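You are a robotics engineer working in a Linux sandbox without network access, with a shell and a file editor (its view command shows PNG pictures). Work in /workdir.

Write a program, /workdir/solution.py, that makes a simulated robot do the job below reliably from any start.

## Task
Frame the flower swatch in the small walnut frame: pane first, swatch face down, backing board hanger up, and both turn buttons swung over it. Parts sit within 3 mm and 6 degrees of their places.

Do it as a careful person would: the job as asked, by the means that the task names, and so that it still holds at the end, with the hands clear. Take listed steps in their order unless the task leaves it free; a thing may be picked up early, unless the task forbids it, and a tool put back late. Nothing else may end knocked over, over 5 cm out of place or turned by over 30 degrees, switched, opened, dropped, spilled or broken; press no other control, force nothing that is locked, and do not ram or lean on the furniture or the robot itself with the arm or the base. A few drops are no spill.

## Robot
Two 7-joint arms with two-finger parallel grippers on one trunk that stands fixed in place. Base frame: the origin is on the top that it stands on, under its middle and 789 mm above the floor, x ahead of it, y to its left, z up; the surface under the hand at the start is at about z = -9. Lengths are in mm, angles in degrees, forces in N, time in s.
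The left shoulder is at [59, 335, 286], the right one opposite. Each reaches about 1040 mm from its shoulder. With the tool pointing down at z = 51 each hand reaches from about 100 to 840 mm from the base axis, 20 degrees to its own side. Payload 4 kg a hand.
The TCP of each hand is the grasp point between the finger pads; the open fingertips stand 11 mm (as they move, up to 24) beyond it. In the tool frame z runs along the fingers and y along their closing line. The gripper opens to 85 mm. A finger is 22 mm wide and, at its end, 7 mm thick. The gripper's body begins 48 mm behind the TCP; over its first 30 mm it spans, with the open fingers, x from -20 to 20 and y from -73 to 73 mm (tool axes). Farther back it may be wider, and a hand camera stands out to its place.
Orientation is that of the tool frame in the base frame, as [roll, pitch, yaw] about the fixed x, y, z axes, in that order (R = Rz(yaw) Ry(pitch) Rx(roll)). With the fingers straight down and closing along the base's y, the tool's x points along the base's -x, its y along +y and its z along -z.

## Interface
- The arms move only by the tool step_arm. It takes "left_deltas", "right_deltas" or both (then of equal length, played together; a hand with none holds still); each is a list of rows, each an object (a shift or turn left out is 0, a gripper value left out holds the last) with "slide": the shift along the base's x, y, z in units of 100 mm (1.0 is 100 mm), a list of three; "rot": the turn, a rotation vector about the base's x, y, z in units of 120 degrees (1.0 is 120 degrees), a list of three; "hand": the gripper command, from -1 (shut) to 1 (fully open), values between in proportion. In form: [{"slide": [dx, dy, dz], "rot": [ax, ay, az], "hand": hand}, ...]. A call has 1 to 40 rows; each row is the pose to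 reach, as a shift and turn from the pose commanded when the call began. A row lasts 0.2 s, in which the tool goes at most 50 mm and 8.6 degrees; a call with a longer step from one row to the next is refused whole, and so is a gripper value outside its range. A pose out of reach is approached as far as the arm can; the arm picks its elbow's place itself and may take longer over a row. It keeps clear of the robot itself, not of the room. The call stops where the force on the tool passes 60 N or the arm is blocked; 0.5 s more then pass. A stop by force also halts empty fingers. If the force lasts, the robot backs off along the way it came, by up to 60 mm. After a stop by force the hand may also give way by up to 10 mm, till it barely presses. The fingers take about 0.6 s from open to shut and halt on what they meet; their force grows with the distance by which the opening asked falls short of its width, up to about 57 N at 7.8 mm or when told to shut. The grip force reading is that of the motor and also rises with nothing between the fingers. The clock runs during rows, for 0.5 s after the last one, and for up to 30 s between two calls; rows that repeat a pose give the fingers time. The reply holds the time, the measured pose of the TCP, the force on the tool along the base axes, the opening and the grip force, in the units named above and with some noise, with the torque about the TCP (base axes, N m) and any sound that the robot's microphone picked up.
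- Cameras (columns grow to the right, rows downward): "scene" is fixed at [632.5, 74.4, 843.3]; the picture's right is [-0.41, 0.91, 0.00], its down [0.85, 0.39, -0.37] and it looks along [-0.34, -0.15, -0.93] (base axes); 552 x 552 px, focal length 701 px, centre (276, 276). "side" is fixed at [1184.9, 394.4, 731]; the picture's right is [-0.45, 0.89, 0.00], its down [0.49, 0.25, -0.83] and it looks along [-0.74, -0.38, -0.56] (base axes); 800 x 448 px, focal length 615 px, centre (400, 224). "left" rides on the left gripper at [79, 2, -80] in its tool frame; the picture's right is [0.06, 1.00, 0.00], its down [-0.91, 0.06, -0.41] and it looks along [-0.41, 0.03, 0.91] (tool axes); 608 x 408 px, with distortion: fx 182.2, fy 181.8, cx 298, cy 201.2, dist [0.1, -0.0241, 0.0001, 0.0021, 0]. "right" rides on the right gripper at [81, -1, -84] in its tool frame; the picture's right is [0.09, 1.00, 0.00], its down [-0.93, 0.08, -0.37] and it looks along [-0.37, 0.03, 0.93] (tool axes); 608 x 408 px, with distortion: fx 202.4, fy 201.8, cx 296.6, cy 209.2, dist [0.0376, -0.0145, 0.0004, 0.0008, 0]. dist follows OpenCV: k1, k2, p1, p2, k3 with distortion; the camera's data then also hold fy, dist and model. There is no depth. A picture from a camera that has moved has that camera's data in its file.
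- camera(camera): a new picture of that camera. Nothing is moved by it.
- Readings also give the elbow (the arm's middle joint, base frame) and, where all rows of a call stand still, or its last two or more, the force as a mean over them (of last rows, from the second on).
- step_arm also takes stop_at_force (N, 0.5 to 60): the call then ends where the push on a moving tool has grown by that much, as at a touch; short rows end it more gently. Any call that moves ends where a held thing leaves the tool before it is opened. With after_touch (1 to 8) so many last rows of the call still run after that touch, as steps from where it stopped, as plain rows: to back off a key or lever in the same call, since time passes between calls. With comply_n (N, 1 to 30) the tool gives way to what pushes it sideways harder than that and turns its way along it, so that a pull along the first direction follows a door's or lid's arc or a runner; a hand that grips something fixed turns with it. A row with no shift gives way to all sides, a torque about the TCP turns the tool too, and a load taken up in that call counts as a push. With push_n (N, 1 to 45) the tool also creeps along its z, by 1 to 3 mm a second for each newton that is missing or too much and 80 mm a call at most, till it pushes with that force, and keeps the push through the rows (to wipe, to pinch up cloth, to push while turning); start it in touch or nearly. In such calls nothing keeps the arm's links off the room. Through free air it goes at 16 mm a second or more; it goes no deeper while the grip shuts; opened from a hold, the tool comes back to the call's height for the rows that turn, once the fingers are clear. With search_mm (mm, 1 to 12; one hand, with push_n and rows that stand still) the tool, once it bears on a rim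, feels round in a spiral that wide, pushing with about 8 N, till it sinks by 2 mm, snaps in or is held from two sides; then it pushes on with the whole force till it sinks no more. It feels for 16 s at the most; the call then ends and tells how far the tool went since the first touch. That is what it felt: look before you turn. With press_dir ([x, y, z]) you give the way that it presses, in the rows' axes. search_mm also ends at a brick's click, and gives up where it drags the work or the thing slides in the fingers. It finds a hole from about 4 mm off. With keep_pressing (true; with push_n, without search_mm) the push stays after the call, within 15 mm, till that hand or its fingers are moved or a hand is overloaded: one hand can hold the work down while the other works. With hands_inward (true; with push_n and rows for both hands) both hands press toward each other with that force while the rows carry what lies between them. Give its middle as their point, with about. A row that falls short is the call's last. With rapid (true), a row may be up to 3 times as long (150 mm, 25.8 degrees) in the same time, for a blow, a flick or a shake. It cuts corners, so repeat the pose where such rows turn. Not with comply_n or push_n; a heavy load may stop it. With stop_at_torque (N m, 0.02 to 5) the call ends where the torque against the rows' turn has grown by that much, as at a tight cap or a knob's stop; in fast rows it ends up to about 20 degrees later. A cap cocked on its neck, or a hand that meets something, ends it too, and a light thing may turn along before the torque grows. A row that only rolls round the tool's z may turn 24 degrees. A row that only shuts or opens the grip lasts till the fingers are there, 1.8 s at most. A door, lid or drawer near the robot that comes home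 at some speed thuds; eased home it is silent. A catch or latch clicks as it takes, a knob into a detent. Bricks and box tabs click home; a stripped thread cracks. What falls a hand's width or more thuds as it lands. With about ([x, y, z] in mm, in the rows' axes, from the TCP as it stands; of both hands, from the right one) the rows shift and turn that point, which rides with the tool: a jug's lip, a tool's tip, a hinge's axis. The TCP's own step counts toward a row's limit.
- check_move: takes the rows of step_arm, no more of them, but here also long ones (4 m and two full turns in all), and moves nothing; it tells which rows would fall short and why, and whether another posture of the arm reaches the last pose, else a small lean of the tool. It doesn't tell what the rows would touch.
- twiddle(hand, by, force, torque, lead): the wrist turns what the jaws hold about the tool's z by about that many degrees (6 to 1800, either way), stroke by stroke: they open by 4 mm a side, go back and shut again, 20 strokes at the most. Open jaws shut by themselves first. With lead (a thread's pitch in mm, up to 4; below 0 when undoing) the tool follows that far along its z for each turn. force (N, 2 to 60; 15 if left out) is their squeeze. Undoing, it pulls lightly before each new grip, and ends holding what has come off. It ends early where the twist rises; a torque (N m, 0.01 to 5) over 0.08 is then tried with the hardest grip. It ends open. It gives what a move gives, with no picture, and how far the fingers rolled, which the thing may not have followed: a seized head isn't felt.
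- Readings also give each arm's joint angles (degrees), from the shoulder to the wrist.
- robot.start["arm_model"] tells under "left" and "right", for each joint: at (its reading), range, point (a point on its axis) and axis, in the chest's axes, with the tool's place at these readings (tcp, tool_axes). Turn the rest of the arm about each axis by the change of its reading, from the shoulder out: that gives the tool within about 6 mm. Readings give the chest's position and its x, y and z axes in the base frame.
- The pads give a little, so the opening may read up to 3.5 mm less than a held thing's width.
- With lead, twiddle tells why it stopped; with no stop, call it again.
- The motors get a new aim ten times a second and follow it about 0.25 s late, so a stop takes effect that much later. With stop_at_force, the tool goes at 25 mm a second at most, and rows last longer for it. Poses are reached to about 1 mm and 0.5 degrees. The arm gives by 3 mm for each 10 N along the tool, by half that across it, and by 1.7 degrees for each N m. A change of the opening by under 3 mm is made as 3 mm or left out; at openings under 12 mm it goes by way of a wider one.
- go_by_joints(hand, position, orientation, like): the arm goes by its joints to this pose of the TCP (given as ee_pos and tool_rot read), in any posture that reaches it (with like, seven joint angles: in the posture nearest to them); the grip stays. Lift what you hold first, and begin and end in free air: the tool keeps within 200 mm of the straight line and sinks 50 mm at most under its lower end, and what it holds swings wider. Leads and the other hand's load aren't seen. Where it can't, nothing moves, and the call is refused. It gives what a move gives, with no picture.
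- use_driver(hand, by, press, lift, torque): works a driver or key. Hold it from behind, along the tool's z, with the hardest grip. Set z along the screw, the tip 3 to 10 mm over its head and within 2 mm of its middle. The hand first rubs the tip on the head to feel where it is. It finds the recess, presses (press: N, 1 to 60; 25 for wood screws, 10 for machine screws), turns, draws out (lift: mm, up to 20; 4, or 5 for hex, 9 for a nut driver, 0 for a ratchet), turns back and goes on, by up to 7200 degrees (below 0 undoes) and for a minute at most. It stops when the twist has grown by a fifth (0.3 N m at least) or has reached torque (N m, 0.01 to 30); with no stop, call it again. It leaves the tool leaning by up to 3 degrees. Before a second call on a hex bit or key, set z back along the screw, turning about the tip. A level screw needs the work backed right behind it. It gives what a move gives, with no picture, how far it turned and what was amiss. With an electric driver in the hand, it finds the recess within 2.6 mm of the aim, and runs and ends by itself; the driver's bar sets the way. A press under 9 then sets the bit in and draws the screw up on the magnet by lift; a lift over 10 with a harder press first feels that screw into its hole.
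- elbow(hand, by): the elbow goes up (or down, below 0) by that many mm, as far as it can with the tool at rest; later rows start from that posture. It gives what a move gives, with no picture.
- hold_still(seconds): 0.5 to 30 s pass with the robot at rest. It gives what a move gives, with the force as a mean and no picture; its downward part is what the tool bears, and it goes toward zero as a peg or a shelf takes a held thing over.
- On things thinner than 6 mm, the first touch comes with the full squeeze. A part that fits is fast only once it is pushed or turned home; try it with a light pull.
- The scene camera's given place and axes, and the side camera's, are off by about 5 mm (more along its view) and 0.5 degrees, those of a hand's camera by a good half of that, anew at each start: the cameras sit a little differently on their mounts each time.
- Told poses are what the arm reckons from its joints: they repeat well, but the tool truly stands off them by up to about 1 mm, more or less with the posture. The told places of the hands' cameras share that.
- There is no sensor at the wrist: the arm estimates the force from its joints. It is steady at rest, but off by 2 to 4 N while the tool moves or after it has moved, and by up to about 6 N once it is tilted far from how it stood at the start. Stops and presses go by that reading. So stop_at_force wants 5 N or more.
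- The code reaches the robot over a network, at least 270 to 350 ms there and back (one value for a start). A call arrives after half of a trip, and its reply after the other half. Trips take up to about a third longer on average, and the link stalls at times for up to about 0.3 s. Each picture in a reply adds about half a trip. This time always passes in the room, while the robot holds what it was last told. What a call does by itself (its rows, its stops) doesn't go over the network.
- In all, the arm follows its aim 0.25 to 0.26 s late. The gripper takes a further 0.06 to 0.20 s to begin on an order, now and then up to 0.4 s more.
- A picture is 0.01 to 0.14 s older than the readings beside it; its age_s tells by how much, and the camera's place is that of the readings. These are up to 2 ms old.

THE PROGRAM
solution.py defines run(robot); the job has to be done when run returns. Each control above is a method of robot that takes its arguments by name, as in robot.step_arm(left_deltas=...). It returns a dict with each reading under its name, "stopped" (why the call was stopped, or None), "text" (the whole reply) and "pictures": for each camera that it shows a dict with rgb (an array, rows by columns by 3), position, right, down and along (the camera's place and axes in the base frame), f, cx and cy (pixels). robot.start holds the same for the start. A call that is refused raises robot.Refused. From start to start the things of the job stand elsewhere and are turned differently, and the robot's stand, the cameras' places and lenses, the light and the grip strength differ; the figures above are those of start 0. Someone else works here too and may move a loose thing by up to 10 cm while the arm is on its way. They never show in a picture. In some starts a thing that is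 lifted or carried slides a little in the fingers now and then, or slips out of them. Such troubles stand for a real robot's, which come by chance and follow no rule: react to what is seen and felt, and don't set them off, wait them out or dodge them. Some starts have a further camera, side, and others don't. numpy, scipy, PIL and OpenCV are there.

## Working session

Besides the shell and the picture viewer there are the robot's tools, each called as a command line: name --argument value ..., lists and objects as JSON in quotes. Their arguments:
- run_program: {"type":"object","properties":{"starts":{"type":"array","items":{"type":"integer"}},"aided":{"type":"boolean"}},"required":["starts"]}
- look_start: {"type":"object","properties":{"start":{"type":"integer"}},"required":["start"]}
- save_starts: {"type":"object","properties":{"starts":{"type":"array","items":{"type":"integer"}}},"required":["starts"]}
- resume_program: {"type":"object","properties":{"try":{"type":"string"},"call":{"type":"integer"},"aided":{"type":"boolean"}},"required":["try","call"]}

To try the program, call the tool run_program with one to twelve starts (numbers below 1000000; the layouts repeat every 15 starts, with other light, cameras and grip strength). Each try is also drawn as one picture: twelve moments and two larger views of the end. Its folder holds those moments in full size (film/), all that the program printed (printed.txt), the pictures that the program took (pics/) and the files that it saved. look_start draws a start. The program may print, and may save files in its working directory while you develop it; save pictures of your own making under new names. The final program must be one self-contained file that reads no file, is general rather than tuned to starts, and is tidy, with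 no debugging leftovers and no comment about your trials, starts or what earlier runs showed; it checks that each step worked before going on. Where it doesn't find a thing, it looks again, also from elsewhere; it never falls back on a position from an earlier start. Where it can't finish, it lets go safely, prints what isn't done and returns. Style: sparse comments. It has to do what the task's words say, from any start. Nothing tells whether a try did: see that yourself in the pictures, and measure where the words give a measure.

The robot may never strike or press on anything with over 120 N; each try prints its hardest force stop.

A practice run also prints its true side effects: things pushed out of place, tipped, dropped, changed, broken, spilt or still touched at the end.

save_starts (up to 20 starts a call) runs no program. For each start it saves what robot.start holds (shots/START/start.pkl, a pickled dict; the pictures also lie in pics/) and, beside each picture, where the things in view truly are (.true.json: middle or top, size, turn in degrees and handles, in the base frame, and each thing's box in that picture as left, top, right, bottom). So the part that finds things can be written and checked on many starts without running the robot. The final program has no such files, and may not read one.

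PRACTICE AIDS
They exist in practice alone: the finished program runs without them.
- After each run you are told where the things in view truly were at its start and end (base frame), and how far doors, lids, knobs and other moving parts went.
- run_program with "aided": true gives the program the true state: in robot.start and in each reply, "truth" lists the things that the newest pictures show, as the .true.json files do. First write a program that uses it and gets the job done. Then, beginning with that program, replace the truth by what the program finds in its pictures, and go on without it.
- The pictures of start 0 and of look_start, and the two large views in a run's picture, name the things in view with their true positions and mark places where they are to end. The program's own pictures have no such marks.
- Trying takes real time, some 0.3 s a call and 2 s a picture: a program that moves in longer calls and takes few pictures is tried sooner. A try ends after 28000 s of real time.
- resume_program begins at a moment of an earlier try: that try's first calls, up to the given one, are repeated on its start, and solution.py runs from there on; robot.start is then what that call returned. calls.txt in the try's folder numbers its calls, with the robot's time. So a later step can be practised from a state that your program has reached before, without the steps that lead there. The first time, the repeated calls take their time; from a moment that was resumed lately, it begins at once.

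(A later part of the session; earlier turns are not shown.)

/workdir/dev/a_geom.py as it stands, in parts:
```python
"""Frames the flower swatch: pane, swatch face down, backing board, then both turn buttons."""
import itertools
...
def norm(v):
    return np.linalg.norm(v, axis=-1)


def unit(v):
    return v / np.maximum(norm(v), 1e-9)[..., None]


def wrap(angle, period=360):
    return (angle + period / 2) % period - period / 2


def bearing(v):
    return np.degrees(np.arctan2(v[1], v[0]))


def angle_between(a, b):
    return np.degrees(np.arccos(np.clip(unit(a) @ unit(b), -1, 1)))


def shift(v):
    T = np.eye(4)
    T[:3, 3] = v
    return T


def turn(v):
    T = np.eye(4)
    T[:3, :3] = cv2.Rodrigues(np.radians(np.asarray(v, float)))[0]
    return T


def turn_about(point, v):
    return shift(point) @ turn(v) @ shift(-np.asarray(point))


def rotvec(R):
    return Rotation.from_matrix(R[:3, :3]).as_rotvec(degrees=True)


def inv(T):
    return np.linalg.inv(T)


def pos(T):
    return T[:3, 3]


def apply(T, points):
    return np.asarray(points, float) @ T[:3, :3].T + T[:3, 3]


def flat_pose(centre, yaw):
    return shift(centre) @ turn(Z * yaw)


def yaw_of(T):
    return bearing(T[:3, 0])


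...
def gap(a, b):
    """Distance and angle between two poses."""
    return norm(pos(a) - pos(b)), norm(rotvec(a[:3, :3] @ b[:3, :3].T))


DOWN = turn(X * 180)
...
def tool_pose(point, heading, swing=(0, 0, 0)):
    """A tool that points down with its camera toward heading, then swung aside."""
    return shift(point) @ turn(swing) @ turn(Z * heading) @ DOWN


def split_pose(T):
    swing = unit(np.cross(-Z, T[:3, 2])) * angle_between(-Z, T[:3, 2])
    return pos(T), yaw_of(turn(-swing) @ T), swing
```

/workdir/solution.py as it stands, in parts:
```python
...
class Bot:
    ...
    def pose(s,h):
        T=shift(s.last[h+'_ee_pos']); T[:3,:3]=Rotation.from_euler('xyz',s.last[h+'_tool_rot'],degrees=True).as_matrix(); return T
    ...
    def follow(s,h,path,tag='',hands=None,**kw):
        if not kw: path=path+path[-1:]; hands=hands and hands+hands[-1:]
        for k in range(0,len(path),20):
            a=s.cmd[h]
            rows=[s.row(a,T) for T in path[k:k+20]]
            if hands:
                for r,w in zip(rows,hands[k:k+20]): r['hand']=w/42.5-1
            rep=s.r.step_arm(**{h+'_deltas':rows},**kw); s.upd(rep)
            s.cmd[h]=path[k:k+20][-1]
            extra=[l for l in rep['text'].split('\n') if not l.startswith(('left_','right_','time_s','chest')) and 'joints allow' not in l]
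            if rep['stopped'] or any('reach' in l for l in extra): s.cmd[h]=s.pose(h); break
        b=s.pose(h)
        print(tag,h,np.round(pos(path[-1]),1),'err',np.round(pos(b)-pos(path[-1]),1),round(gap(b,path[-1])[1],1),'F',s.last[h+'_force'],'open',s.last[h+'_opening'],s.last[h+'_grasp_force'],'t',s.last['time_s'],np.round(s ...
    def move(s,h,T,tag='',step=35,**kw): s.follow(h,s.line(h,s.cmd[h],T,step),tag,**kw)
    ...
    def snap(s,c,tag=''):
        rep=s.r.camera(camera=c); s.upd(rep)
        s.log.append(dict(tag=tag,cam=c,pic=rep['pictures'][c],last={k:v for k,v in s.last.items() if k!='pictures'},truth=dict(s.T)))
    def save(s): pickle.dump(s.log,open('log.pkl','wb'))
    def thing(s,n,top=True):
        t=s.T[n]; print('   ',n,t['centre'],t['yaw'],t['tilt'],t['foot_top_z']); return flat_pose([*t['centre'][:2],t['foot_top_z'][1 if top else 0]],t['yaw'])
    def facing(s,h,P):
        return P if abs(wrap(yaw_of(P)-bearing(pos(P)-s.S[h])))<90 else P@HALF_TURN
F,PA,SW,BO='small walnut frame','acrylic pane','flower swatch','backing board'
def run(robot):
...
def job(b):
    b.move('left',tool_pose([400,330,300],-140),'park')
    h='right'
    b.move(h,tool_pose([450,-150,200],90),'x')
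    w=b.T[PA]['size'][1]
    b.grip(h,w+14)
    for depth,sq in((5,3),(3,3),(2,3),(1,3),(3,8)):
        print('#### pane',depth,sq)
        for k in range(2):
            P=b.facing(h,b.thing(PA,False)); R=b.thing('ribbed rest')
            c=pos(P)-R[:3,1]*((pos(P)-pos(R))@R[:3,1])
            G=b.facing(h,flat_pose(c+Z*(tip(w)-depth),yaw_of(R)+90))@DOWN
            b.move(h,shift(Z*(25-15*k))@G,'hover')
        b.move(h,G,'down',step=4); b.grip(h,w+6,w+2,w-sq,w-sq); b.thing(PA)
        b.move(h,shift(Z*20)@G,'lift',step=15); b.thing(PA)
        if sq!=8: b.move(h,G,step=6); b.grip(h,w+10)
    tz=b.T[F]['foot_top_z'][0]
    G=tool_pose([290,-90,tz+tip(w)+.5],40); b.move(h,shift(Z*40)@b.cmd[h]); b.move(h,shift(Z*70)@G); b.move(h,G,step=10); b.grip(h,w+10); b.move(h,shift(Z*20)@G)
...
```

View /tmp/m1.png

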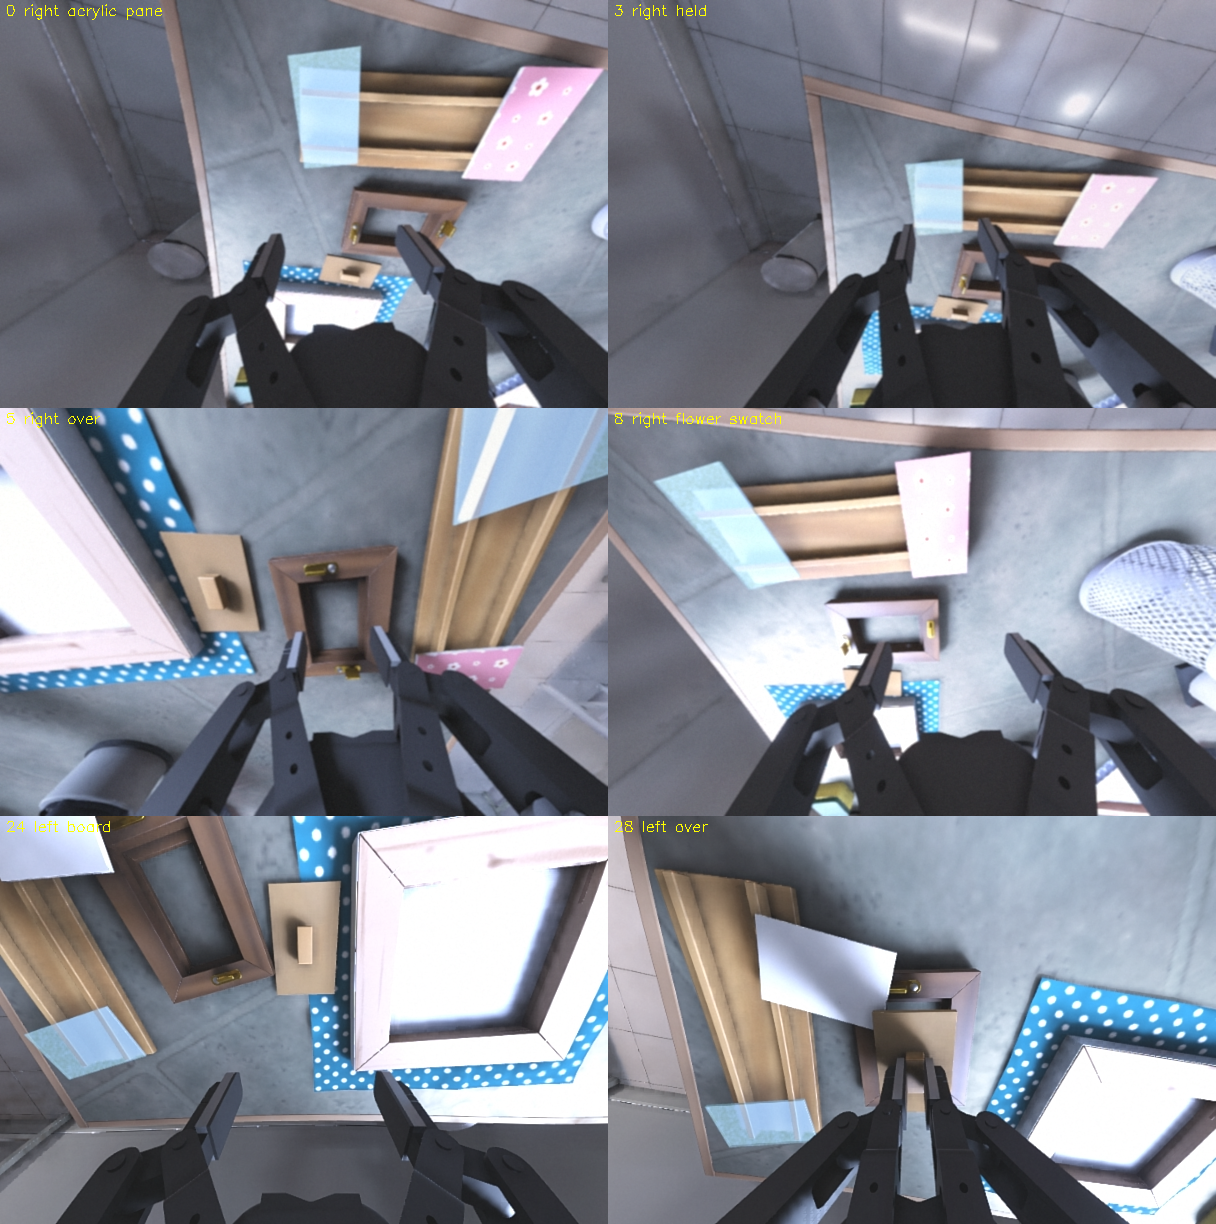

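View /tmp/m.png

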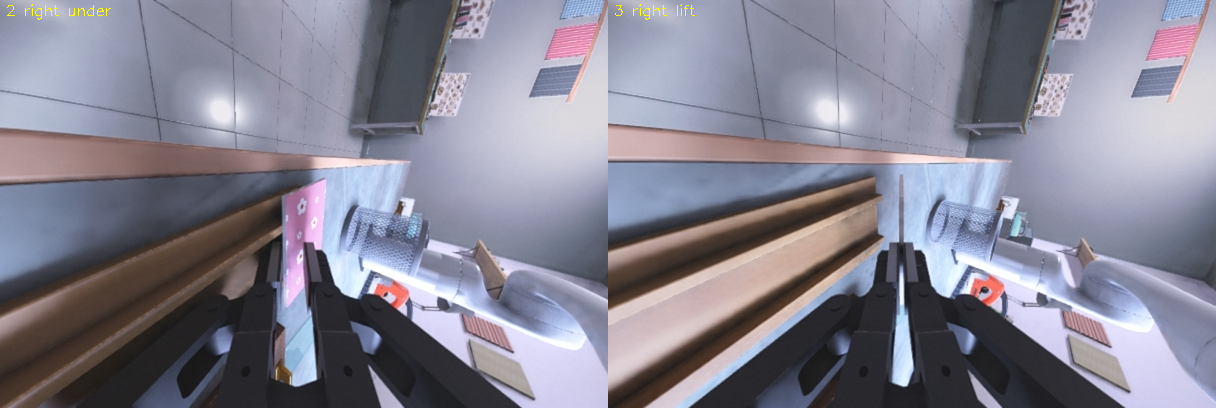

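```bash
cd /workdir && cat > dev/b_arm.py <<'E'


# ---------------------------------------------------------------- arms

FULL_OPENING = 85
UPPER_ARM, FOREARM, WRIST = 420, 314, 309
# Balls (x, y, z, radius) in the tool frame that cover the hand, its camera and the wrist.
HAND_BALLS = np.array([
    [0, 30, -10, 26], [0, -30, -10, 26], [0, 40, -62, 36], [0, -40, -62, 36], [0, 0, -110, 48],
    [80, 0, -92, 34], [-55, 0, -118, 32], [0, 0, -170, 48], [55, 0, -170, 42], [0, 0, -240, 48],
    [0, 0, -WRIST, 58]])


class Trouble(Exception):
    """A step did not go as planned."""


def tip_reach(opening):
    """How far the fingertips stand beyond the TCP."""
    return 10.5 + (np.sqrt(57.15 ** 2 - (opening / 2 - 5) ** 2) - 43.1) * 0.942


def eased(count):
    steps = np.minimum(np.minimum(np.arange(1, count + 3), np.arange(count + 2, 0, -1)), 3)
    return np.cumsum(steps) / steps.sum()


class Arm:
    def __init__(self, robot, name):
        self.robot, self.name = robot, name
        self.outward = 1 if name == "left" else -1
        self.shoulder = np.add(robot.start["arm_model"][name]["point"][1], robot.start["chest position"])
        self.read(robot.start)
        self.aim = self.pose

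    def read(self, reply):
        def get(key):
            return reply[f"{self.name}_{key}"]

        self.pose = shift(get("ee_pos"))
        self.pose[:3, :3] = Rotation.from_euler("xyz", get("tool_rot"), degrees=True).as_matrix()
        self.opening, self.squeeze = get("opening"), get("grasp_force")
        self.force, self.joints = np.array(get("force")), get("joint angles")

    def wrist(self, T):
        return apply(T, -Z * WRIST) - self.shoulder

    def strain(self, T):
        """How awkward a tool pose is with the elbow up: 0 is easy, over 50 is hopeless."""
        wrist = self.wrist(T)
        span = norm(wrist)
        if not 246 < span < 728:
            return 100
        dip = np.arccos((FOREARM ** 2 + span ** 2 - UPPER_ARM ** 2) / (2 * FOREARM * span))
        forearm = apply(turn(unit(np.cross(Z, wrist)) * np.degrees(dip)), wrist)
        bend = angle_between(forearm, T[:3, 2])
        roll = angle_between(np.cross(T[:3, 2], forearm), T[:3, 1])
        excess = [(300 - span) / 25, (span - 670) / 25, (20 - bend) / 12, (bend - 95) / 10,
                  (roll - 115) / 25, (150 - norm(wrist[:2])) / 30, -wrist[0] / 50]
        return np.sum(np.maximum(excess, 0) ** 2)

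    def line(self, a, b, step=35, step_turn=7.5):
        """Poses from a to b, rolling the way that keeps the last joint off its end."""
        (p, heading, swing), (q, last_heading, last_swing) = split_pose(a), split_pose(b)
        start, end = bearing(self.wrist(a)), bearing(self.wrist(b))
        wound = -self.outward * self.joints[6] if gap(a, self.aim)[1] < 1 else 0
        roll = wrap(last_heading - end) + end - wrap(heading - start - wound) - start - wound
        if gap(a, b)[1] < 15:
            roll = wrap(roll)
        count = max(norm(q - p) / step, (abs(roll) + norm(last_swing - swing)) / step_turn)
        return [tool_pose(p + (q - p) * t, heading + roll * t, swing + (last_swing - swing) * t)
                for t in (eased(int(np.ceil(count))) if count > 0.5 else [1])]

    def rows(self, poses, openings=None):
        rows, before = [], np.zeros(3)
        for k, T in enumerate(poses):
            v = rotvec(T[:3, :3] @ self.aim[:3, :3].T)
            before = min(v, v - unit(v) * 360, key=lambda w: norm(w - before))
            rows.append({"slide": ((pos(T) - pos(self.aim)) / 100).tolist(), "rot": (before / 120).tolist()})
            if openings:
                rows[-1]["hand"] = float(np.clip(2 * openings[k] / FULL_OPENING - 1, -1, 1))
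        return {f"{self.name}_deltas": rows}

    def can_follow(self, poses):
        try:
            return "every row is in reach" in self.robot.check_move(**self.rows(poses))["text"]
        except self.robot.Refused:
            return False

    def send(self, poses, openings=None, **options):
        try:
            reply = self.robot.step_arm(**self.rows(poses, openings), **options)
        except self.robot.Refused as refusal:
            raise Trouble(f"a move was refused: {refusal}") from None
        self.read(reply)
        self.aim = poses[-1]
        if reply["stopped"] or "out of reach" in reply["text"]:
            self.aim = self.pose
            return reply["stopped"] or "a pose was out of reach"
        return None

    def follow(self, poses, openings=None, free=True):
        """Plays the poses. In free air the readings also correct the reckoned aim."""
        poses, openings = poses + poses[-1:], openings and openings + openings[-1:]
        for k in range(0, len(poses), 40):
            stop = self.send(poses[k:k + 40], openings and openings[k:k + 40])
            if stop:
                raise Trouble(stop)
        if free:
            off, twist = gap(self.pose, self.aim)
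            share = 1 if off > 1.2 or twist > 0.7 else 0.3
            twist = rotvec(self.pose[:3, :3] @ self.aim[:3, :3].T)
            self.aim = (shift((pos(self.pose) - pos(self.aim)) * share)
                        @ turn_about(pos(self.aim), twist * share) @ self.aim)

    def move(self, T, step=35, free=True):
        self.follow(self.line(self.aim, T, step), free=free)

    def grip(self, *openings):
        self.follow([self.aim] * len(openings), list(openings), free=False)

    def touch(self, T, force=6):
        """Creeps toward T and tells whether the tool met something on the way."""
        start, way = self.aim, pos(T) - pos(self.aim)
        count = int(np.clip(norm(way) / 1.5, 1, 40))
        stop = self.send([shift(way * (k + 1) / count) @ start for k in range(count)], stop_at_force=force)
        if stop:
            self.aim = shift(unit(way) * ((pos(self.pose) - pos(start)) @ unit(way))) @ start
        return bool(stop)
E
cat > dev/x_job.py <<'E'

import pickle,time
F,PA,SW,BO,RE='small walnut frame','acrylic pane','flower swatch','backing board','ribbed rest'
class Spy:
    def __init__(s,r):
        s.r=r; s.start=r.start; s.Refused=r.Refused; s.T={}; s.log=[]; s.f=open('trace.txt','w'); s.last={}; s.upd(r.start); s.tag=''
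    def upd(s,rep):
        for t in rep.get('truth') or []:
            o=s.T.get(t['name']); s.T[t['name']]=t
            if o and (o['centre']!=t['centre'] or o.get('yaw')!=t.get('yaw')) and 'button' not in t['name']: s.say('      ~',t['name'].split()[-1],t['centre'],t.get('yaw'),t.get('tilt'))
        s.last.update({k:v for k,v in rep.items() if k not in('pictures','truth')})
    def say(s,*a): print(*a,file=s.f,flush=True)
    def __getattr__(s,n):
        def call(**kw):
            t0=time.time()
            try: rep=getattr(s.r,n)(**kw)
            except s.Refused as e: s.say(n,'REFUSED',e); raise
            h='left' if 'left_deltas' in kw else 'right'
            extra=[l[:200] for l in rep['text'].split('\n') if not l.startswith(('left_','right_','time_s','chest','stops so')) and 'joints allow' not in l]
            if n=='step_arm': s.say(s.tag,h[0],len(kw[h+'_deltas']),'t',rep['time_s'],rep[h+'_ee_pos'],'F',rep[h+'_force'],'o',rep[h+'_opening'],rep[h+'_grasp_force'],np.round(rep[h+'_joint angles']).astype(int),*extra)
            elif n!='camera': s.say(n,h[0],len(kw.get(h+'_deltas',[])),round(time.time()-t0,1),*extra)
            s.upd(rep)
            if n=='camera': s.say('   pic',len(s.log),kw['camera'],s.tag); s.log.append(dict(tag=s.tag,cam=kw['camera'],pic=rep['pictures'][kw['camera']],last=dict(s.last),truth=dict(s.T)))
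            return rep
        return call
def pinch_pose(point,d,alpha,w,side):
    a=np.radians(alpha); z=d*np.cos(a)-Z*np.sin(a); n=d*np.sin(a)+Z*np.cos(a)
    T=shift(point+n*w/2-z*tip_reach(w)); T[:3,:3]=np.c_[np.cross(n*side,z),n*side,z]; return T
class Job:
    def __init__(s,r):
        s.r=r; s.arms=[Arm(r,'left'),Arm(r,'right')]; s.load=np.zeros((0,3)); s.table=0; s.parked=set()
        s.work=np.array([(pos(s.arms[0].pose)+pos(s.arms[1].pose))/2]); s.tall=np.zeros((0,3))
    def thing(s,n):
        t=s.r.T[n]
        if n==BO:
            T=flat_pose(t['centre'],t['yaw'])
            if t['tilt']>3:
                o=min((PA,F),key=lambda m:norm(np.subtract(s.r.T[m]['centre'],t['centre']))); d=np.subtract(s.r.T[o]['centre'],t['centre'])
                ext=t['foot_top_z'][1]-t['foot_top_z'][0]; a=np.radians(t['tilt'])
                ds=[apply(turn(Z*k),X) for k in range(0,360,5)]
                e=min(ds,key=lambda e:abs((abs(e@T[:3,0])*t['size'][0]+abs(e@T[:3,1])*t['size'][1])*np.sin(a)+t['size'][2]*np.cos(a)-ext)-2*e@unit(d))
                T=turn_about(pos(T),np.cross(e,Z)*t['tilt'])@T
            return T@shift(-Z*t['size'][2]/2)
        return flat_pose([*t['centre'][:2],t['foot_top_z'][n in(F,RE)]],t['yaw'])
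    def rel(s,n):
        t=s.r.T[n]; Fp=s.thing(F); c=apply(inv(Fp),t['centre']); o=f"{n.split()[-1]} {np.round(c[:2],1)} z{np.subtract(t['foot_top_z'],Fp[2,3])} yaw {wrap(t['yaw']-yaw_of(Fp),180):.0f} tilt {t['tilt']} t={s.r.last['time_s']}"; print(o); s.r.say('=====',o)
    def crowding(s,poses):
        if not len(s.tall): return 0
        c=np.array([apply(T,HAND_BALLS[:,:3]) for T in poses]); d=c[:,:,None]-s.tall; d[...,2]=np.maximum(d[...,2],0)
        return max(0,np.max(HAND_BALLS[:,3]+15-norm(d).min(-1)))
    def route(s,arm,a,b,load,**k):
        pts=np.vstack([load,[[x,y,20] for x in(-11,11) for y in(-35,35)]]); path=[a]+arm.line(a,b,**k); best=None
        for level in(35,80,130,210):
            up=[shift(Z*max(0,s.table+level-apply(T,pts)[:,2].min()))@T for T in path]; c=s.crowding(up)
            if c<=s.crowding([a,b]): break
        return arm.line(a,up[0],**k)+up[1:]+arm.line(up[-1],b,**k)
    def go(s,arm,T,step=35): s.parked.discard(arm); arm.follow(s.route(arm,arm.aim,T,s.load,step=step))
    def park(s,arm):
        if arm in s.parked: return
        spots=[tool_pose(arm.shoulder+apply(turn(Z*a*arm.outward),X*370),(a-60)*arm.outward) for a in(0,20,40,60,80)]
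        s.go(arm,max(spots,key=lambda T:min(300,np.min((pos(T)-s.work)[:,1]*arm.outward)+60))); s.parked.add(arm)
    def choose(s,options):
        ranked=[]
        for arm in s.arms:
            for cost,poses,what in options:
                st=[arm.strain(T) for T in poses]
                if max(st)<50: ranked.append((cost+max(st)+s.crowding(poses)/2+(arm in s.parked)*.5+sum(gap(a,b)[1] for a,b in zip([arm.aim]+poses,poses))/200,len(ranked),arm,poses,what))
        for c,_,arm,poses,what in sorted(ranked)[:25]:
            s.park(s.arms[arm is s.arms[0]])
            path=[]
            for a,b in zip([arm.aim]+poses,poses): path+=s.route(arm,a,b,s.load)[::-5][::-1]
            s.r.say('try',round(c,1),arm.name,what if not isinstance(what,np.ndarray) else '')
            if arm.can_follow(path[:40]): return arm,poses,what
        raise Trouble('no way')
    def snap(s,c,tag): s.r.tag=tag; s.r.camera(camera=c)
    def look(s,n,tag,height=170,offs=((0,-45),(0,45)),P=None):
        P=s.thing(n) if P is None else P; opts=[]; s.r.tag='look'
        for k in range(4):
            for lean,sw in[(0,np.zeros(3))]+[(1.5,apply(turn(Z*a),X*20)) for a in range(0,360,90)]:
                T=tool_pose(pos(P),yaw_of(P)+45+90*k,sw)
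                ps=[T@shift([height*.25-80+x,y,82-height]) for x,y in offs]
                opts.append((lean,ps,(k,sw.round())))
        arm,ps,_=s.choose(opts)
        for T in ps:
            s.go(arm,T)
            if arm.opening<83: arm.grip(85)
            s.snap(arm.name,tag)
    def board_to(s,targets,tag):
        s.look(BO,'board'); 
        for _ in range(3):
            B=s.thing(BO); opts=[]
            for k in range(4):
                for lean in(0,-15,15,-30,30):
                    G=shift(Z*(5.5+11*abs(np.sin(np.radians(lean)))))@turn(Z*90*k)@DOWN@turn(Y*lean)@shift(-Z*tip_reach(12 if k%2==0 else 26))
                    for j,Tg in enumerate(targets()): opts.append((abs(lean)/10+k%2*1.5,[B@G,Tg@G],(k,lean,j)))
            arm,(g,_),(k,lean,j)=s.choose(opts); G=inv(B)@g; w=26 if k%2 else 12; s.r.tag='board'
            s.go(arm,shift(B[:3,2]*28)@g); arm.grip(w+18); s.snap(arm.name,'board hover')
            if gap(B,s.thing(BO))[0]<3: break
            print('board moved')
        print(' board',arm.name,k,lean,end=' ')
        arm.move(g,10); arm.grip(w+4,w-8,w-8); arm.move(shift(Z*12)@g,8); s.load=apply(inv(G),[[x,y,0] for x in(-43,43) for y in(-27,27)])
        s.snap(arm.name,'board held')
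        for _ in range(3):
            Tg=targets()[j]; s.go(arm,shift(Z*24)@Tg@G,25); s.snap(arm.name,tag+' over')
            if gap(Tg,targets()[j])[0]<3: break
            print('frame moved')
        Tg=targets()[j]; arm.move(shift(Z*7)@Tg@G,8); s.snap(arm.name,tag+' near'); hit=arm.touch(shift(-Z*4)@Tg@G); print('touch',hit,np.round(pos(arm.pose)-pos(Tg@G),1))
        arm.grip(w+14); s.load=np.zeros((0,3)); arm.move(shift(Z*35)@Tg@G,20)
    def pane(s):
        s.look(PA,'pane'); w=s.r.T[PA]['size'][1]
        for _ in range(3):
            P=s.thing(PA); R=s.thing(RE); Fp=s.thing(F); u=-((pos(P)-pos(R))@R[:3,1])/(P[:3,0]@R[:3,1]); opts=[]
            for k in(0,180):
                for lean in(0,-12,12,-25,25):
                    sl=np.sin(np.radians(lean))
                    G=shift([u,0,-3+8*abs(sl)])@turn(Z*k)@DOWN@turn(Y*lean)@shift(-Z*tip_reach(w))
                    for j in(0,180): opts.append((abs(lean)/6,[P@G,Fp@turn(Z*j)@G],(k,lean,j)))
            arm,(g,_),(k,lean,j)=s.choose(opts); G=inv(P)@g; s.r.tag='pane'
            s.go(arm,shift(Z*25)@g); arm.grip(w+12); s.snap(arm.name,'pane hover')
            if gap(P,s.thing(PA))[0]<3: break
            print('pane moved')
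        arm.move(g,6); arm.grip(w+6,w+2,w-3,w-3); print(' pane',arm.name,lean,round(u,1),round(wrap(yaw_of(P)-yaw_of(R)-90,180)),arm.opening,arm.squeeze,end=' '); arm.move(shift(Z*14)@g,8); s.snap(arm.name,'pane held')
        s.load=apply(inv(G),[[x,y,0] for x in(-43,43) for y in(-27,27)]); depth=3+3*abs(np.sin(np.radians(lean)))
        for _ in range(3):
            Fp=s.thing(F); s.go(arm,shift(Z*22)@Fp@turn(Z*j)@G,25); s.snap(arm.name,'pane over')
            if gap(Fp,s.thing(F))[0]<3: break
            print('frame moved')
        T=shift(Z*(depth+1))@Fp@turn(Z*j)@G; arm.move(T,6); s.snap(arm.name,'pane near'); s.rel(PA)
        arm.grip(w+8); s.load=np.zeros((0,3)); arm.move(shift(Z*30)@T,20); s.rel(PA)
    def swatch(s):
        s.look(SW,'swatch'); w=s.r.T[SW]['size'][1]; o=5
        for _ in range(3):
            S=s.thing(SW); R=s.thing(RE); Fp=s.thing(F); d=S[:3,1]*np.sign(S[:3,1]@(pos(S)-pos(R))); edge=pos(S)-d*w/2; opts=[]
            def lay(Fp,sg,be,side,th,ww=2.6,back=0,up=0):
                e=Fp[:3,1]*sg; low=pos(Fp)+e*(w/2+1.3-2.6*np.sin(np.radians(be))-back)+Z*(up-5.3); t=np.radians(th); b=np.radians(be)
                return pinch_pose(low+w*(Z*np.sin(t)-e*np.cos(t))-o*(Z*np.sin(b)-e*np.cos(b)),e,be,ww,-side)
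            for side,al,sg,be in itertools.product((1,-1),(35,41),(1,-1),(40,50)):
                opts.append(((al-35)/3+(be-40)/8,[pinch_pose(edge,d,al,14,side),lay(Fp,sg,be,side,be)],(side,al,sg,be)))
            arm,_,(side,al,sg,be)=s.choose(opts); pp=lambda p,ww=14: pinch_pose(p,d,al,ww,side); s.r.tag='swatch'
            arm.grip(14); s.go(arm,pp(edge-d*4+Z*20)); s.snap(arm.name,'swatch hover')
            if gap(S,s.thing(SW))[0]<3: break
            print('swatch moved')
        arm.move(pp(edge-d*3+Z*2),10); hit=arm.touch(pp(edge-d*3-Z*11),5); d1=pos(pp(edge))[2]-pos(arm.pose)[2]-1
        p=edge+d*(d1/np.tan(np.radians(al))+3)-Z*d1; arm.move(pp(edge-d*3-Z*d1),free=False); arm.move(pp(p),2,free=False); s.snap(arm.name,'swatch under')
        sched=[(0,14),(4,9),(10,0),(18,0),(26,0),(al-2,0)]
        arm.follow([pp(p+d*w*(1-np.cos(np.radians(t)))+Z*w*np.sin(np.radians(t)),max(ww,2.6)) for t,ww in sched],[ww for t,ww in sched])
        arm.move(shift(Z*15-d*8)@arm.aim,12); s.snap(arm.name,'swatch held'); inh=lambda: np.round(apply(inv(arm.pose),s.r.T[SW]['centre'])-Z*(tip_reach(2.6)+w/2),1)
        print(' swatch',arm.name,side,al,sg,be,hit,round(d1,1),arm.opening,inh(),end=' '); s.load=np.array([[x,0,z] for x in(-43,43) for z in(20,20+w)])
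        for _ in range(3):
            Fp=s.thing(F); s.go(arm,lay(Fp,sg,be,side,be,back=6,up=22),25); s.snap(arm.name,'swatch over')
            if gap(Fp,s.thing(F))[0]<3: break
            print('frame moved')
        s.snap('scene','swatch over'); print(inh()); L=lambda *a,**k: lay(Fp,sg,be,side,*a,**k)
        arm.move(L(be,back=6),5); arm.move(L(be),2,free=False); s.snap(arm.name,'swatch in'); arm.follow([L(be),L(be,8),L(be,14)],[14,14,14])
        arm.follow([L(t,14) for t in np.arange(be,18,-2.)]); arm.move(L(20,14,back=12),3); arm.move(L(20,14,back=12,up=30),15); s.load=np.zeros((0,3)); s.rel(SW)
    def button(s,n):
        for _ in range(3):
            Fp=s.thing(F); t=s.r.T[n]; pv=np.array([*t['pivot'][:2],Fp[2,3]]); a0=yaw_of(Fp)+(90 if (pv-pos(Fp))@Fp[:3,0]>0 else -90); opts=[]
            at=lambda a,k,lean: flat_pose(pv,a0+a)@shift([14,0,4.5+11*abs(np.sin(np.radians(lean)))])@turn(Z*k)@DOWN@turn(Y*lean)@shift(-Z*tip_reach(3))
            for k in(0,180):
                for lean in(0,-15,15): opts.append((abs(lean)/5,[at(t['now'],k,lean),at(45,k,lean),at(90,k,lean)],(k,lean)))
            arm,(g,_,_),(k,lean)=s.choose(opts); s.r.tag='button'; arm.grip(14); s.go(arm,shift(Z*20)@g); s.snap(arm.name,'button hover')
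            if gap(Fp,s.thing(F))[0]<3: break
            print('frame moved')
        arm.move(g,8); arm.grip(0,0); o=arm.opening; arm.move(shift(-Z*1.5)@g,free=False); f=arm.force
        arm.follow([shift(-Z*1.5)@at(a,k,lean) for a in np.linspace(t['now'],90,16)[1:]],free=False); f2=arm.force; arm.grip(14); arm.move(shift(Z*25)@arm.aim,15)
        print(' button',arm.name,lean,o,f[2],f2,s.r.T[n]['now'],np.round(gap(Fp,s.thing(F)),1))
    def run(s):
        for a in s.arms: s.park(a)
        s.snap('scene','first')
        if 'side' in s.r.start['pictures']: s.snap('side','first')
        T=s.r.T; s.work=np.array([T[n]['centre'] for n in(F,PA,SW,BO)]); s.table=T[F]['foot_top_z'][0]; s.parked=set()
        s.tall=np.array([[*(np.array(t['centre'])+apply(turn(Z*a),X*t['size'][0]/2))[:2],t['foot_top_z'][1]] for t in T.values() if t.get('foot_top_z',[0,0])[1]>45 for a in range(0,360,30)]).reshape(-1,3)
        s.look(None,'overview',350,((-25,-70),(30,-25),(-30,20),(20,75)),flat_pose(s.work[:3].mean(0),T[RE]['yaw']+45))
        s.look(F,'frame0')
        def dist(p,n,t=None):
            q=np.abs(apply(inv(flat_pose(T[n]['centre'],T[n].get('yaw',0))),p)[...,:2])-np.array(T[n]['size'][:2])/2; return norm(np.maximum(q,0))
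        B=s.thing(BO); cs=apply(B,[[x,y,0] for x in(-43,0,43) for y in(-27,0,27)])
        if min(dist(cs,n).min() for n in(F,RE,PA))<3:
            from scipy.spatial import Delaunay
            hull=Delaunay(np.vstack([[[60,330],[60,-330]],s.work[:,:2],[np.add(T['small canvas']['centre'][:2],[130,0])]]))
            g=np.array([[x,y,s.table] for x in range(130,600,10) for y in range(-450,300,10)]); g=g[hull.find_simplex(g[:,:2])>=0]
            cl=np.min([dist(g,n)-(40 if T[n]['foot_top_z'][1]>45 else 0) for n in T if 'size' in T[n] and n!=BO]+[norm(g[:,:2]-[60,-330])-90],0)
            p=g[np.argmax(np.minimum(cl,70)-.03*norm(g-pos(B)))]; print('park',p,end='')
            s.board_to(lambda:[flat_pose(p,yaw_of(B)+a) for a in(0,90,180,270)],'park')
        s.look(F,'frame'); s.pane(); s.look(F,'pane in'); s.swatch(); s.look(F,'swatch seated')
        s.board_to(lambda:[s.thing(F)@shift(-Z*3.8)@turn(Z*a) for a in(0,180)],'board'); s.rel(BO); s.look(F,'board in')
        s.button('left turn button'); s.button('right turn button'); s.look(F,'done')
        for a in s.arms: s.park(a)
        s.snap('scene','end'); print('t',s.r.last['time_s'])
def run(robot):
    r=Spy(robot)
    try: Job(r).run()
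    except Trouble as e: print('TROUBLE',r.tag,e); r.tag='trouble'; r.camera(camera='scene')
    finally: pickle.dump(r.log,open('log.pkl','wb'))
E
cat dev/a_geom.py dev/b_arm.py dev/x_job.py > solution.py && python3 -c "import solution" && df -h /workdir | tail -1
```

```text
/dev/vda        252G  1.7G   80G   3% /
```

run_program --starts '[76,14,3]' --aided true

```text
start 76: the program ran to its end; ended at 64 s after 39 calls; force stops 0; side effects: the hand isn't clear of sf pane; picture: runs/006_start76/film.png
truly, at the start (base frame, mm): small walnut frame middle [399.0, -21.0, 1.0], turned -127.0 degrees; acrylic pane middle [553.0, -7.0, 11.0], turned -25.0 degrees; flower swatch middle [456.0, -144.0, 12.0], turned 146.0 degrees; backing board middle [346.0, 70.0, 2.0], turned 46.0 degrees; left turn button middle [423.0, 28.0, 13.0], turned to 0.0 degrees (shut 90.0, open 0.0); pen pot middle [285.0, -262.0, 44.0], turned -125.0 degrees; small canvas middle [259.0, 178.0, 3.0], turned 52.0 degrees; teal dotted cotton middle [259.0, 179.0, -5.0], its own corners [[283.0, -14.0, -5.0], [449.0, 199.0, -5.0], [237.0, 368.0, -5.0], [70.0, 155.0, -5.0]], 100% lying open; ribbed rest middle [502.0, -76.0, 2.0], turned 56.0 degrees; right turn button middle [375.0, -70.0, 13.0], turned to 0.0 degrees (shut 90.0, open 0.0)
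truly, at the end (base frame, mm): small walnut frame middle [399.0, -21.0, 1.0], turned -127.0 degrees; acrylic pane middle [450.0, -19.0, 12.0], turned -92.0 degrees; flower swatch middle [456.0, -144.0, 12.0], turned 146.0 degrees; backing board middle [346.0, 70.0, 2.0], turned 46.0 degrees; left turn button middle [423.0, 28.0, 13.0], turned to 0.0 degrees (shut 90.0, open 0.0); right turn button middle [375.0, -70.0, 13.0], turned to 0.0 degrees (shut 90.0, open 0.0); ribbed rest middle [502.0, -76.0, 2.0], turned 56.0 degrees; small canvas middle [259.0, 178.0, 3.0], turned 52.0 degrees; teal dotted cotton middle [259.0, 179.0, -5.0], its own corners [[283.0, -14.0, -5.0], [449.0, 199.0, -5.0], [237.0, 368.0, -5.0], [70.0, 155.0, -5.0]], 100% lying open; pen pot middle [285.0, -262.0, 44.0], turned -125.0 degrees; sponge middle [130.0, 443.0, 11.0]
truly, parts that move: left turn button turns from 90 (shut) to 0 (open) degrees: 0 at the start, 0 to 0 on the way, 0 at the end; right turn button turns from 90 (shut) to 0 (open) degrees: 0 at the start, 0 to 0 on the way, 0 at the end
 pane right 0 -3.7 9 54.3 18.1 TROUBLE pane held stopped in row 13 (right hand): the held thing left the tool; the commanded pose is now the measured one

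start 14: the program ran to its end; ended at 122 s after 66 calls; force stops 0; side effects: none; picture: runs/006_start14/film.png
truly, at the start (base frame, mm): small walnut frame middle [204.0, -288.0, 0.0], turned -18.0 degrees; acrylic pane middle [362.0, -455.0, 9.0], turned 104.0 degrees; flower swatch middle [172.0, -457.0, 10.0], turned 92.0 degrees; backing board middle [234.0, -207.0, 14.0], turned 27.0 degrees; glue bottle middle [406.0, -299.0, 80.0], turned 126.0 degrees; pen pot middle [431.0, -66.0, 42.0], turned 136.0 degrees; ribbed rest middle [266.0, -453.0, 1.0], turned 2.0 degrees; teal dotted cotton middle [294.0, -104.0, -7.0], its own corners [[155.0, -241.0, -7.0], [426.0, -242.0, -7.0], [429.0, 29.0, -7.0], [159.0, 31.0, -7.0]], 100% lying open; small canvas middle [250.0, -67.0, 1.0], turned -1.0 degrees; sponge middle [404.0, 142.0, 9.0]; right turn button middle [255.0, -294.0, 10.0], turned to 0.0 degrees (shut 90.0, open 0.0); left turn button middle [154.0, -282.0, 10.0], turned to 0.0 degrees (shut 90.0, open 0.0)
truly, at the end (base frame, mm): small walnut frame middle [204.0, -288.0, 0.0], turned -18.0 degrees; acrylic pane middle [243.0, -344.0, 7.0], turned 146.0 degrees; flower swatch middle [172.0, -457.0, 10.0], turned 92.0 degrees; backing board middle [220.0, 119.0, 15.0], turned 117.0 degrees; right turn button middle [255.0, -294.0, 10.0], turned to 0.0 degrees (shut 90.0, open 0.0); left turn button middle [154.0, -282.0, 10.0], turned to 0.0 degrees (shut 90.0, open 0.0); ribbed rest middle [266.0, -453.0, 1.0], turned 2.0 degrees; glue bottle middle [406.0, -299.0, 80.0], turned 126.0 degrees; teal dotted cotton middle [294.0, -104.0, -7.0], its own corners [[155.0, -241.0, -7.0], [426.0, -242.0, -7.0], [429.0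, 29.0, -7.0], [159.0, 31.0, -7.0]], 100% lying open; small canvas middle [250.0, -67.0, 1.0], turned -1.0 degrees; pen pot middle [431.0, -66.0, 42.0], turned 136.0 degrees; sponge middle [404.0, 142.0, 9.0]
truly, parts that move: right turn button turns from 90 (shut) to 0 (open) degrees: 0 at the start, 0 to 0 on the way, 0 at the end; left turn button turns from 90 (shut) to 0 (open) degrees: 0 at the start, 0 to 0 on the way, 0 at the end
park [220. 120.  -7.] board left 2 -15 touch True [-0.2 -0.5 16. ]
 pane right -25 5.5 12 50.4 23.4 TROUBLE pane held stopped in row 13 (right hand): the held thing left the tool; the commanded pose is now the measured one

start 3: the program ran to its end; ended at 289 s after 159 calls; force stops 0; side effects: none; picture: runs/006_start3/film.png
truly, at the start (base frame, mm): small walnut frame middle [286.0, -50.0, 5.0], turned 63.0 degrees; acrylic pane middle [530.0, -29.0, 14.0], turned 127.0 degrees; flower swatch middle [377.0, -141.0, 15.0], turned 127.0 degrees; backing board middle [492.0, 18.0, 16.0], turned 37.0 degrees; ribbed rest middle [452.0, -84.0, 6.0], turned 37.0 degrees; pen pot middle [230.0, -286.0, 47.0], turned -75.0 degrees; left turn button middle [271.0, -103.0, 17.0], turned to 0.0 degrees (shut 90.0, open 0.0); right turn button middle [301.0, 4.0, 17.0], turned to 0.0 degrees (shut 90.0, open 0.0); small canvas middle [215.0, 177.0, 6.0], turned 46.0 degrees; teal dotted cotton middle [215.0, 178.0, -2.0], its own corners [[218.0, -16.0, -2.0], [406.0, 178.0, -2.0], [212.0, 368.0, -2.0], [24.0, 174.0, -1.0]], 100% lying open
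truly, at the end (base frame, mm): small walnut frame middle [286.0, -49.0, 5.0], turned 63.0 degrees; acrylic pane middle [285.0, -49.0, 3.0], turned -117.0 degrees; flower swatch middle [285.0, -50.0, 6.0], turned -117.0 degrees; backing board middle [286.0, -50.0, 14.0], turned 63.0 degrees; pen pot middle [230.0, -286.0, 47.0], turned -75.0 degrees; small canvas middle [215.0, 177.0, 6.0], turned 46.0 degrees; teal dotted cotton middle [215.0, 178.0, -2.0], its own corners [[218.0, -16.0, -2.0], [406.0, 178.0, -2.0], [212.0, 368.0, -2.0], [24.0, 174.0, -1.0]], 100% lying open; sponge middle [125.0, 438.0, 14.0]
truly, parts that move: left turn button turns from 90 (shut) to 0 (open) degrees: 0 at the start, 0 to 90 on the way, 90 at the end; right turn button turns from 90 (shut) to 0 (open) degrees: 0 at the start, 0 to 90.1 on the way, 90.1 at the end
park [450.  60.  -2.] board right 0 0 touch True [0.4 0.3 3.7]
 pane right 0 3.0 0 54.8 16.2 pane [0. 0.] z[4. 6.] yaw 0 tilt 0 t=113.1
pane [0. 0.] z[-10.  -8.] yaw 0 tilt 0 t=117.2
 swatch left 1 35 1 50 True 2.0 3.3 [ 0.1  5.6 -3.6] [-0.1  2.7 -2.8]
swatch [-1.3  0.4] z[-8. -5.] yaw 0 tilt 180 t=182.0
 board left 0 0 touch True [ 0.1 -0.2 -0.5]
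board [-0.9 -0.5] z[-5.  9.] yaw 0 tilt 0 t=225.9
 button left 0 3.0 1.5 [-1.6  0.5  3.7] 90.0 [1. 0.]
 button left 0 3.0 4.0 [-1.5  0.6  4.4] 90.1 [1. 0.]
t 288.2
```

```bash
cd /workdir; tail -22 runs/006_start76/trace.txt | cut -c1-220; echo; tail -16 runs/006_start14/trace.txt | cut -c1-220; echo; grep -n -A200 "swatch$" runs/006_start3/trace.txt | sed -n 4,75p | cut -c1-190
```

```text
frame r 8 t 40.5 [449.0, -51.5, 96.1] F [-2.3, -0.5, -0.5] o 85.1 0.1 [  8  46 -46  96  39  56  30]
   pic 9 right frame
try 0.1 right (1, array([0., 0., 0.]))
check_move r 4 0.4 every row is in reach
look r 8 t 43.9 [523.9, -58.0, 97.6] F [0.2, -1.1, -1.0] o 85.1 0.0 [  5  53 -49  83  42  63  49]
   pic 10 right pane
pane r 8 t 46.9 [607.9, -27.0, 98.2] F [-0.9, -2.3, -1.6] o 85.1 0.1 [ 11  61 -47  60  42  74  58]
   pic 11 right pane
try 0.8 right (180, 0, 0)
check_move r 8 0.5 every row is in reach
pane r 12 t 51.2 [550.2, -5.4, 51.9] F [0.2, -2.4, -1.3] o 85.1 0.1 [ 10  64 -54  72  52  68  89]
pane r 2 t 52.7 [550.2, -5.4, 51.9] F [0.3, -2.5, -1.2] o 65.9 0.1 [ 10  64 -54  72  51  68  89]
   pic 12 right pane hover
pane hover r 8 t 55.7 [549.3, -5.2, 26.1] F [-0.4, -1.6, 0.0] o 65.9 0.0 [ 10  66 -52  73  53  65  88]
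pane hover r 5 t 58.1 [549.3, -5.0, 26.6] F [0.4, -1.4, -0.6] o 54.3 18.1 [ 10  66 -52  73  52  66  89]
pane hover r 5 t 59.9 [549.8, -5.4, 40.5] F [1.0, -2.2, -1.3] o 54.3 17.5 [ 10  65 -53  72  52  67  90]
      ~ pane [554.0, -7.0, 25.0] -25.0 0
      ~ pane [554.0, -7.0, 24.0] -25.0 0
   pic 13 right pane held
pane held r 19 t 63.8 [435.9, -15.5, 49.9] F [-0.2, -2.2, -1.0] o 48.5 0.0 [ 18  49 -37  96  38  48   6] stopped in row 13 (right hand): the held thing left the tool; the commanded pose is now the measured one
      ~ pane [450.0, -19.0, 12.0] -92.0 13
   pic 14 scene trouble

pane r 16 t 103.4 [125.2, -699.3, 285.6] F [-0.7, -0.5, -1.2] o 85.0 0.0 [-47  12  41 100  -8  72  70]
try 6.5 left (180, 25, 180)
check_move l 11 0.8 left hand would fall short: row 10, 11 (row 10: the arm would meet the other arm; short by 57.0 mm and 14.0 degrees; no clear posture reaches the last pose from here; it does with the tool turned by [
try 7.1 right (180, -25, 180)
check_move r 8 0.3 every row is in reach
pane r 17 t 108.4 [362.3, -458.3, 51.8] F [-1.8, -1.9, 1.8] o 85.0 0.1 [-16  43  32 113 -40  60  -2]
pane r 2 t 110.0 [362.2, -458.3, 51.9] F [-1.8, -2.0, 1.7] o 61.9 0.0 [-16  43  32 113 -40  60  -2]
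   pic 18 right pane hover
pane hover r 8 t 113.0 [362.8, -458.0, 26.4] F [-1.3, -1.1, 0.7] o 62.3 0.0 [-16  46  31 113 -43  58   1]
pane hover r 5 t 115.3 [363.0, -458.0, 26.7] F [-1.4, -1.1, 0.9] o 50.4 23.4 [-16  46  31 113 -43  58   1]
pane hover r 5 t 117.2 [362.3, -457.9, 41.4] F [-2.1, -0.8, 1.2] o 50.4 23.7 [-16  44  32 113 -42  59   0]
      ~ pane [362.0, -455.0, 24.0] 104.0 0
   pic 19 right pane held
pane held r 16 t 120.9 [220.1, -304.8, 50.5] F [-1.8, -2.0, -0.5] o 46.9 0.1 [ 11  33  21 138 -27  38  12] stopped in row 13 (right hand): the held thing left the tool; the commanded pose is now the measured one
      ~ pane [243.0, -344.0, 7.0] 146.0 0
   pic 20 scene trouble

98-swatch r 15 t 136.6 [405.4, -461.3, 285.8] F [-0.6, 3.4, 0.0] o 84.7 0.0 [-37  11 -20  99   4  71  56]
99-try 2.7 left (1, 35, 1, 50)
100-check_move l 11 0.3 every row is in reach
101-swatch l 2 t 139.1 [429.2, 335.0, 286.1] F [-3.9, 0.0, -0.4] o 13.7 0.0 [-32  13 -38  98   8  71  52]
102-swatch l 22 t 144.4 [414.8, -112.8, 52.3] F [-2.9, 2.3, -1.9] o 13.7 0.0 [ 11  76 -42  62 -10  72  26]
103-   pic 26 left swatch hover
104-swatch hover l 5 t 147.1 [413.6, -113.6, 34.3] F [-2.2, 1.9, 0.9] o 13.7 0.1 [ 11  78 -41  61 -10  70  27]
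105-swatch hover l 8 t 149.2 [413.9, -113.7, 29.3] F [-3.1, 2.6, 1.9] o 13.7 0.1 [ 11  78 -41  61 -10  70  28] stopped in row 6 (left hand): the force on the tool changed by as much as was a
106-      ~ swatch [377.0, -142.0, 15.0] 127.0 0
107-swatch hover l 2 t 150.6 [413.9, -113.7, 30.4] F [-3.0, 3.1, 0.7] o 13.7 0.0 [ 11  78 -41  61 -10  70  28]
108-      ~ swatch [377.0, -141.0, 15.0] 127.0 0
109-swatch hover l 8 t 153.2 [406.5, -119.0, 29.7] F [-1.4, 1.3, -1.7] o 13.7 0.1 [ 11  78 -41  62 -10  69  28]
110-      ~ swatch [376.0, -142.0, 15.0] 127.0 0
111-   pic 27 left swatch under
112-swatch under l 7 t 156.0 [402.1, -122.8, 55.4] F [-1.7, 1.7, -1.2] o 3.3 59.3 [ 11  75 -42  64 -11  70  26]
113-      ~ swatch [369.0, -148.0, 33.0] 127.0 23
114-swatch under l 5 t 157.9 [408.5, -117.5, 70.7] F [-2.1, 2.6, -1.0] o 3.3 59.8 [ 11  74 -42  63 -11  71  25]
115-      ~ swatch [375.0, -143.0, 48.0] 127.0 24
116-   pic 28 left swatch held
117-swatch held l 28 t 165.0 [309.0, -62.0, 85.7] F [0.1, 2.6, -0.9] o 3.3 59.1 [  49   62    2   58  -16   98 -107]
118-      ~ swatch [283.0, -49.0, 47.0] -117.0 124
119-   pic 29 left swatch over
120-   pic 30 scene swatch over
121-swatch over l 8 t 168.7 [308.9, -61.8, 63.8] F [0.5, 1.2, 0.0] o 3.3 59.3 [  50   64    3   58  -15   96 -107]
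122-      ~ pane [285.0, -49.0, 3.0] -117.0 0
123-      ~ swatch [283.0, -49.0, 26.0] -117.0 130
124-swatch over l 7 t 170.9 [303.3, -59.1, 63.7] F [-0.2, 0.7, -0.3] o 3.3 59.8 [  50   63    3   60  -15   95 -107]
125-      ~ frame [286.0, -49.0, 5.0] 63.0 0
126-      ~ swatch [277.0, -46.0, 26.0] -117.0 130
127-   pic 31 left swatch in
128-swatch in l 4 t 173.4 [300.1, -57.2, 67.6] F [-1.2, 1.0, -2.0] o 14.1 0.0 [  50   62    3   62  -15   94 -107]
129-      ~ swatch [276.0, -46.0, 26.0] -117.0 128
130-swatch in l 17 t 177.7 [313.8, -65.2, 44.1] F [-2.2, 2.1, -0.6] o 14.1 0.0 [  50   66    3   57  -15   95 -107]
131-      ~ swatch [283.0, -49.0, 15.0] -117.0 159
132-swatch in l 7 t 180.0 [324.5, -69.7, 44.5] F [-1.9, 0.8, -1.6] o 14.1 0.0 [  49   68    3   53  -16   97 -106]
133-      ~ swatch [285.0, -50.0, 6.0] -117.0 180
134-swatch in l 5 t 182.0 [325.5, -69.3, 74.5] F [-1.9, 1.0, 0.1] o 14.1 0.1 [  49   66    3   53  -16  100 -107]
135-===== swatch [-1.3  0.4] z[-8. -5.] yaw 0 tilt 180 t=182.0
136-try 0.3 left (3, array([0., 0., 0.]))
137-check_move l 6 0.3 every row is in reach
138-look l 17 t 186.8 [236.5, -18.2, 100.5] F [-1.4, 0.9, -0.1] o 14.1 0.1 [ 60  28  -4 114   3  38 -84]
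139-look l 2 t 188.6 [236.0, -17.7, 100.2] F [-1.6, 1.0, -0.3] o 84.7 0.1 [ 60  28  -4 114   3  38 -84]
140-   pic 32 left swatch seated
141-swatch seated l 8 t 191.7 [264.0, -103.3, 99.8] F [-1.3, -0.2, -1.0] o 84.7 0.1 [ 62  36  -4  97   3  46 -85]
142-   pic 33 left swatch seated
143-try 0.1 left (3, array([0., 0., 0.]))
144-check_move l 5 0.5 every row is in reach
145-look l 13 t 196.2 [418.8, 110.1, 86.0] F [-2.7, 0.8, 0.0] o 84.7 0.1 [ 23  33 -11 109  10  39 -32]
146-   pic 34 left board
147-board l 8 t 199.3 [406.6, 20.5, 85.4] F [-1.9, 0.0, -0.6] o 84.7 0.1 [ 35  37 -10 100   9  43 -42]
148-   pic 35 left board
149-try 0.4 left (0, 0, 0)
150-check_move l 6 0.5 every row is in reach
151-board l 12 t 203.5 [450.3, 60.4, 54.8] F [-1.6, 0.6, -1.8] o 84.7 0.0 [ 35  40   1 100  -1  40 -71]
152-board l 2 t 205.6 [450.3, 60.3, 54.9] F [-1.6, 0.7, -1.7] o 30.3 0.1 [ 35  40   1 100  -1  40 -71]
153-   pic 36 left board hover
154-board hover l 6 t 208.2 [450.4, 59.8, 27.2] F [-0.5, 0.5, -0.3] o 30.3 0.1 [ 35  44   1 100  -1  36 -71]
155-board hover l 4 t 210.5 [450.4, 59.8, 27.5] F [-0.5, 0.5, -0.1] o 11.8 47.0 [ 35  44   1 100  -1  36 -71]
156-      ~ board [450.0, 59.0, 5.0] 37.0 0
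157-board hover l 5 t 212.3 [450.2, 60.1, 39.9] F [-1.8, 0.6, -2.0] o 11.8 47.8 [ 35  42   1 100  -1  38 -71]
158-      ~ board [450.0, 60.0, 17.0] 37.0 0
159-   pic 37 left board held
160-board held l 15 t 216.8 [285.2, -48.9, 61.4] F [-1.9, 0.7, 0.4] o 11.8 48.0 [  66   37   10  107  -10   37 -113]
161-      ~ board [285.0, -49.0, 39.0] 63.0 0
162-   pic 38 left board over
163-board over l 6 t 219.5 [285.6, -48.8, 44.5] F [-2.2, 0.7, 0.7] o 11.8 47.3 [  66   39   10  107  -10   35 -112]
164-      ~ board [286.0, -49.0, 22.0] 63.0 0
165-   pic 39 left board near
166-board near l 7 t 222.6 [286.1, -49.2, 36.9] F [-2.7, 1.5, 2.4] o 11.8 47.5 [  66   40   10  107  -11   34 -112] stopped in row 7 (left hand): the force on the tool changed by as much as 
167-      ~ board [286.0, -50.0, 14.0] 63.0 0
168-board near l 2 t 224.0 [286.0, -49.2, 36.8] F [-2.7, 1.4, 1.6] o 25.9 0.2 [  66   40   10  107  -11   34 -112]
169-board near l 5 t 225.9 [286.3, -48.7, 72.0] F [-2.2, -0.3, -0.3] o 25.9 0.0 [  67   36   11  106  -10   39 -113]
```

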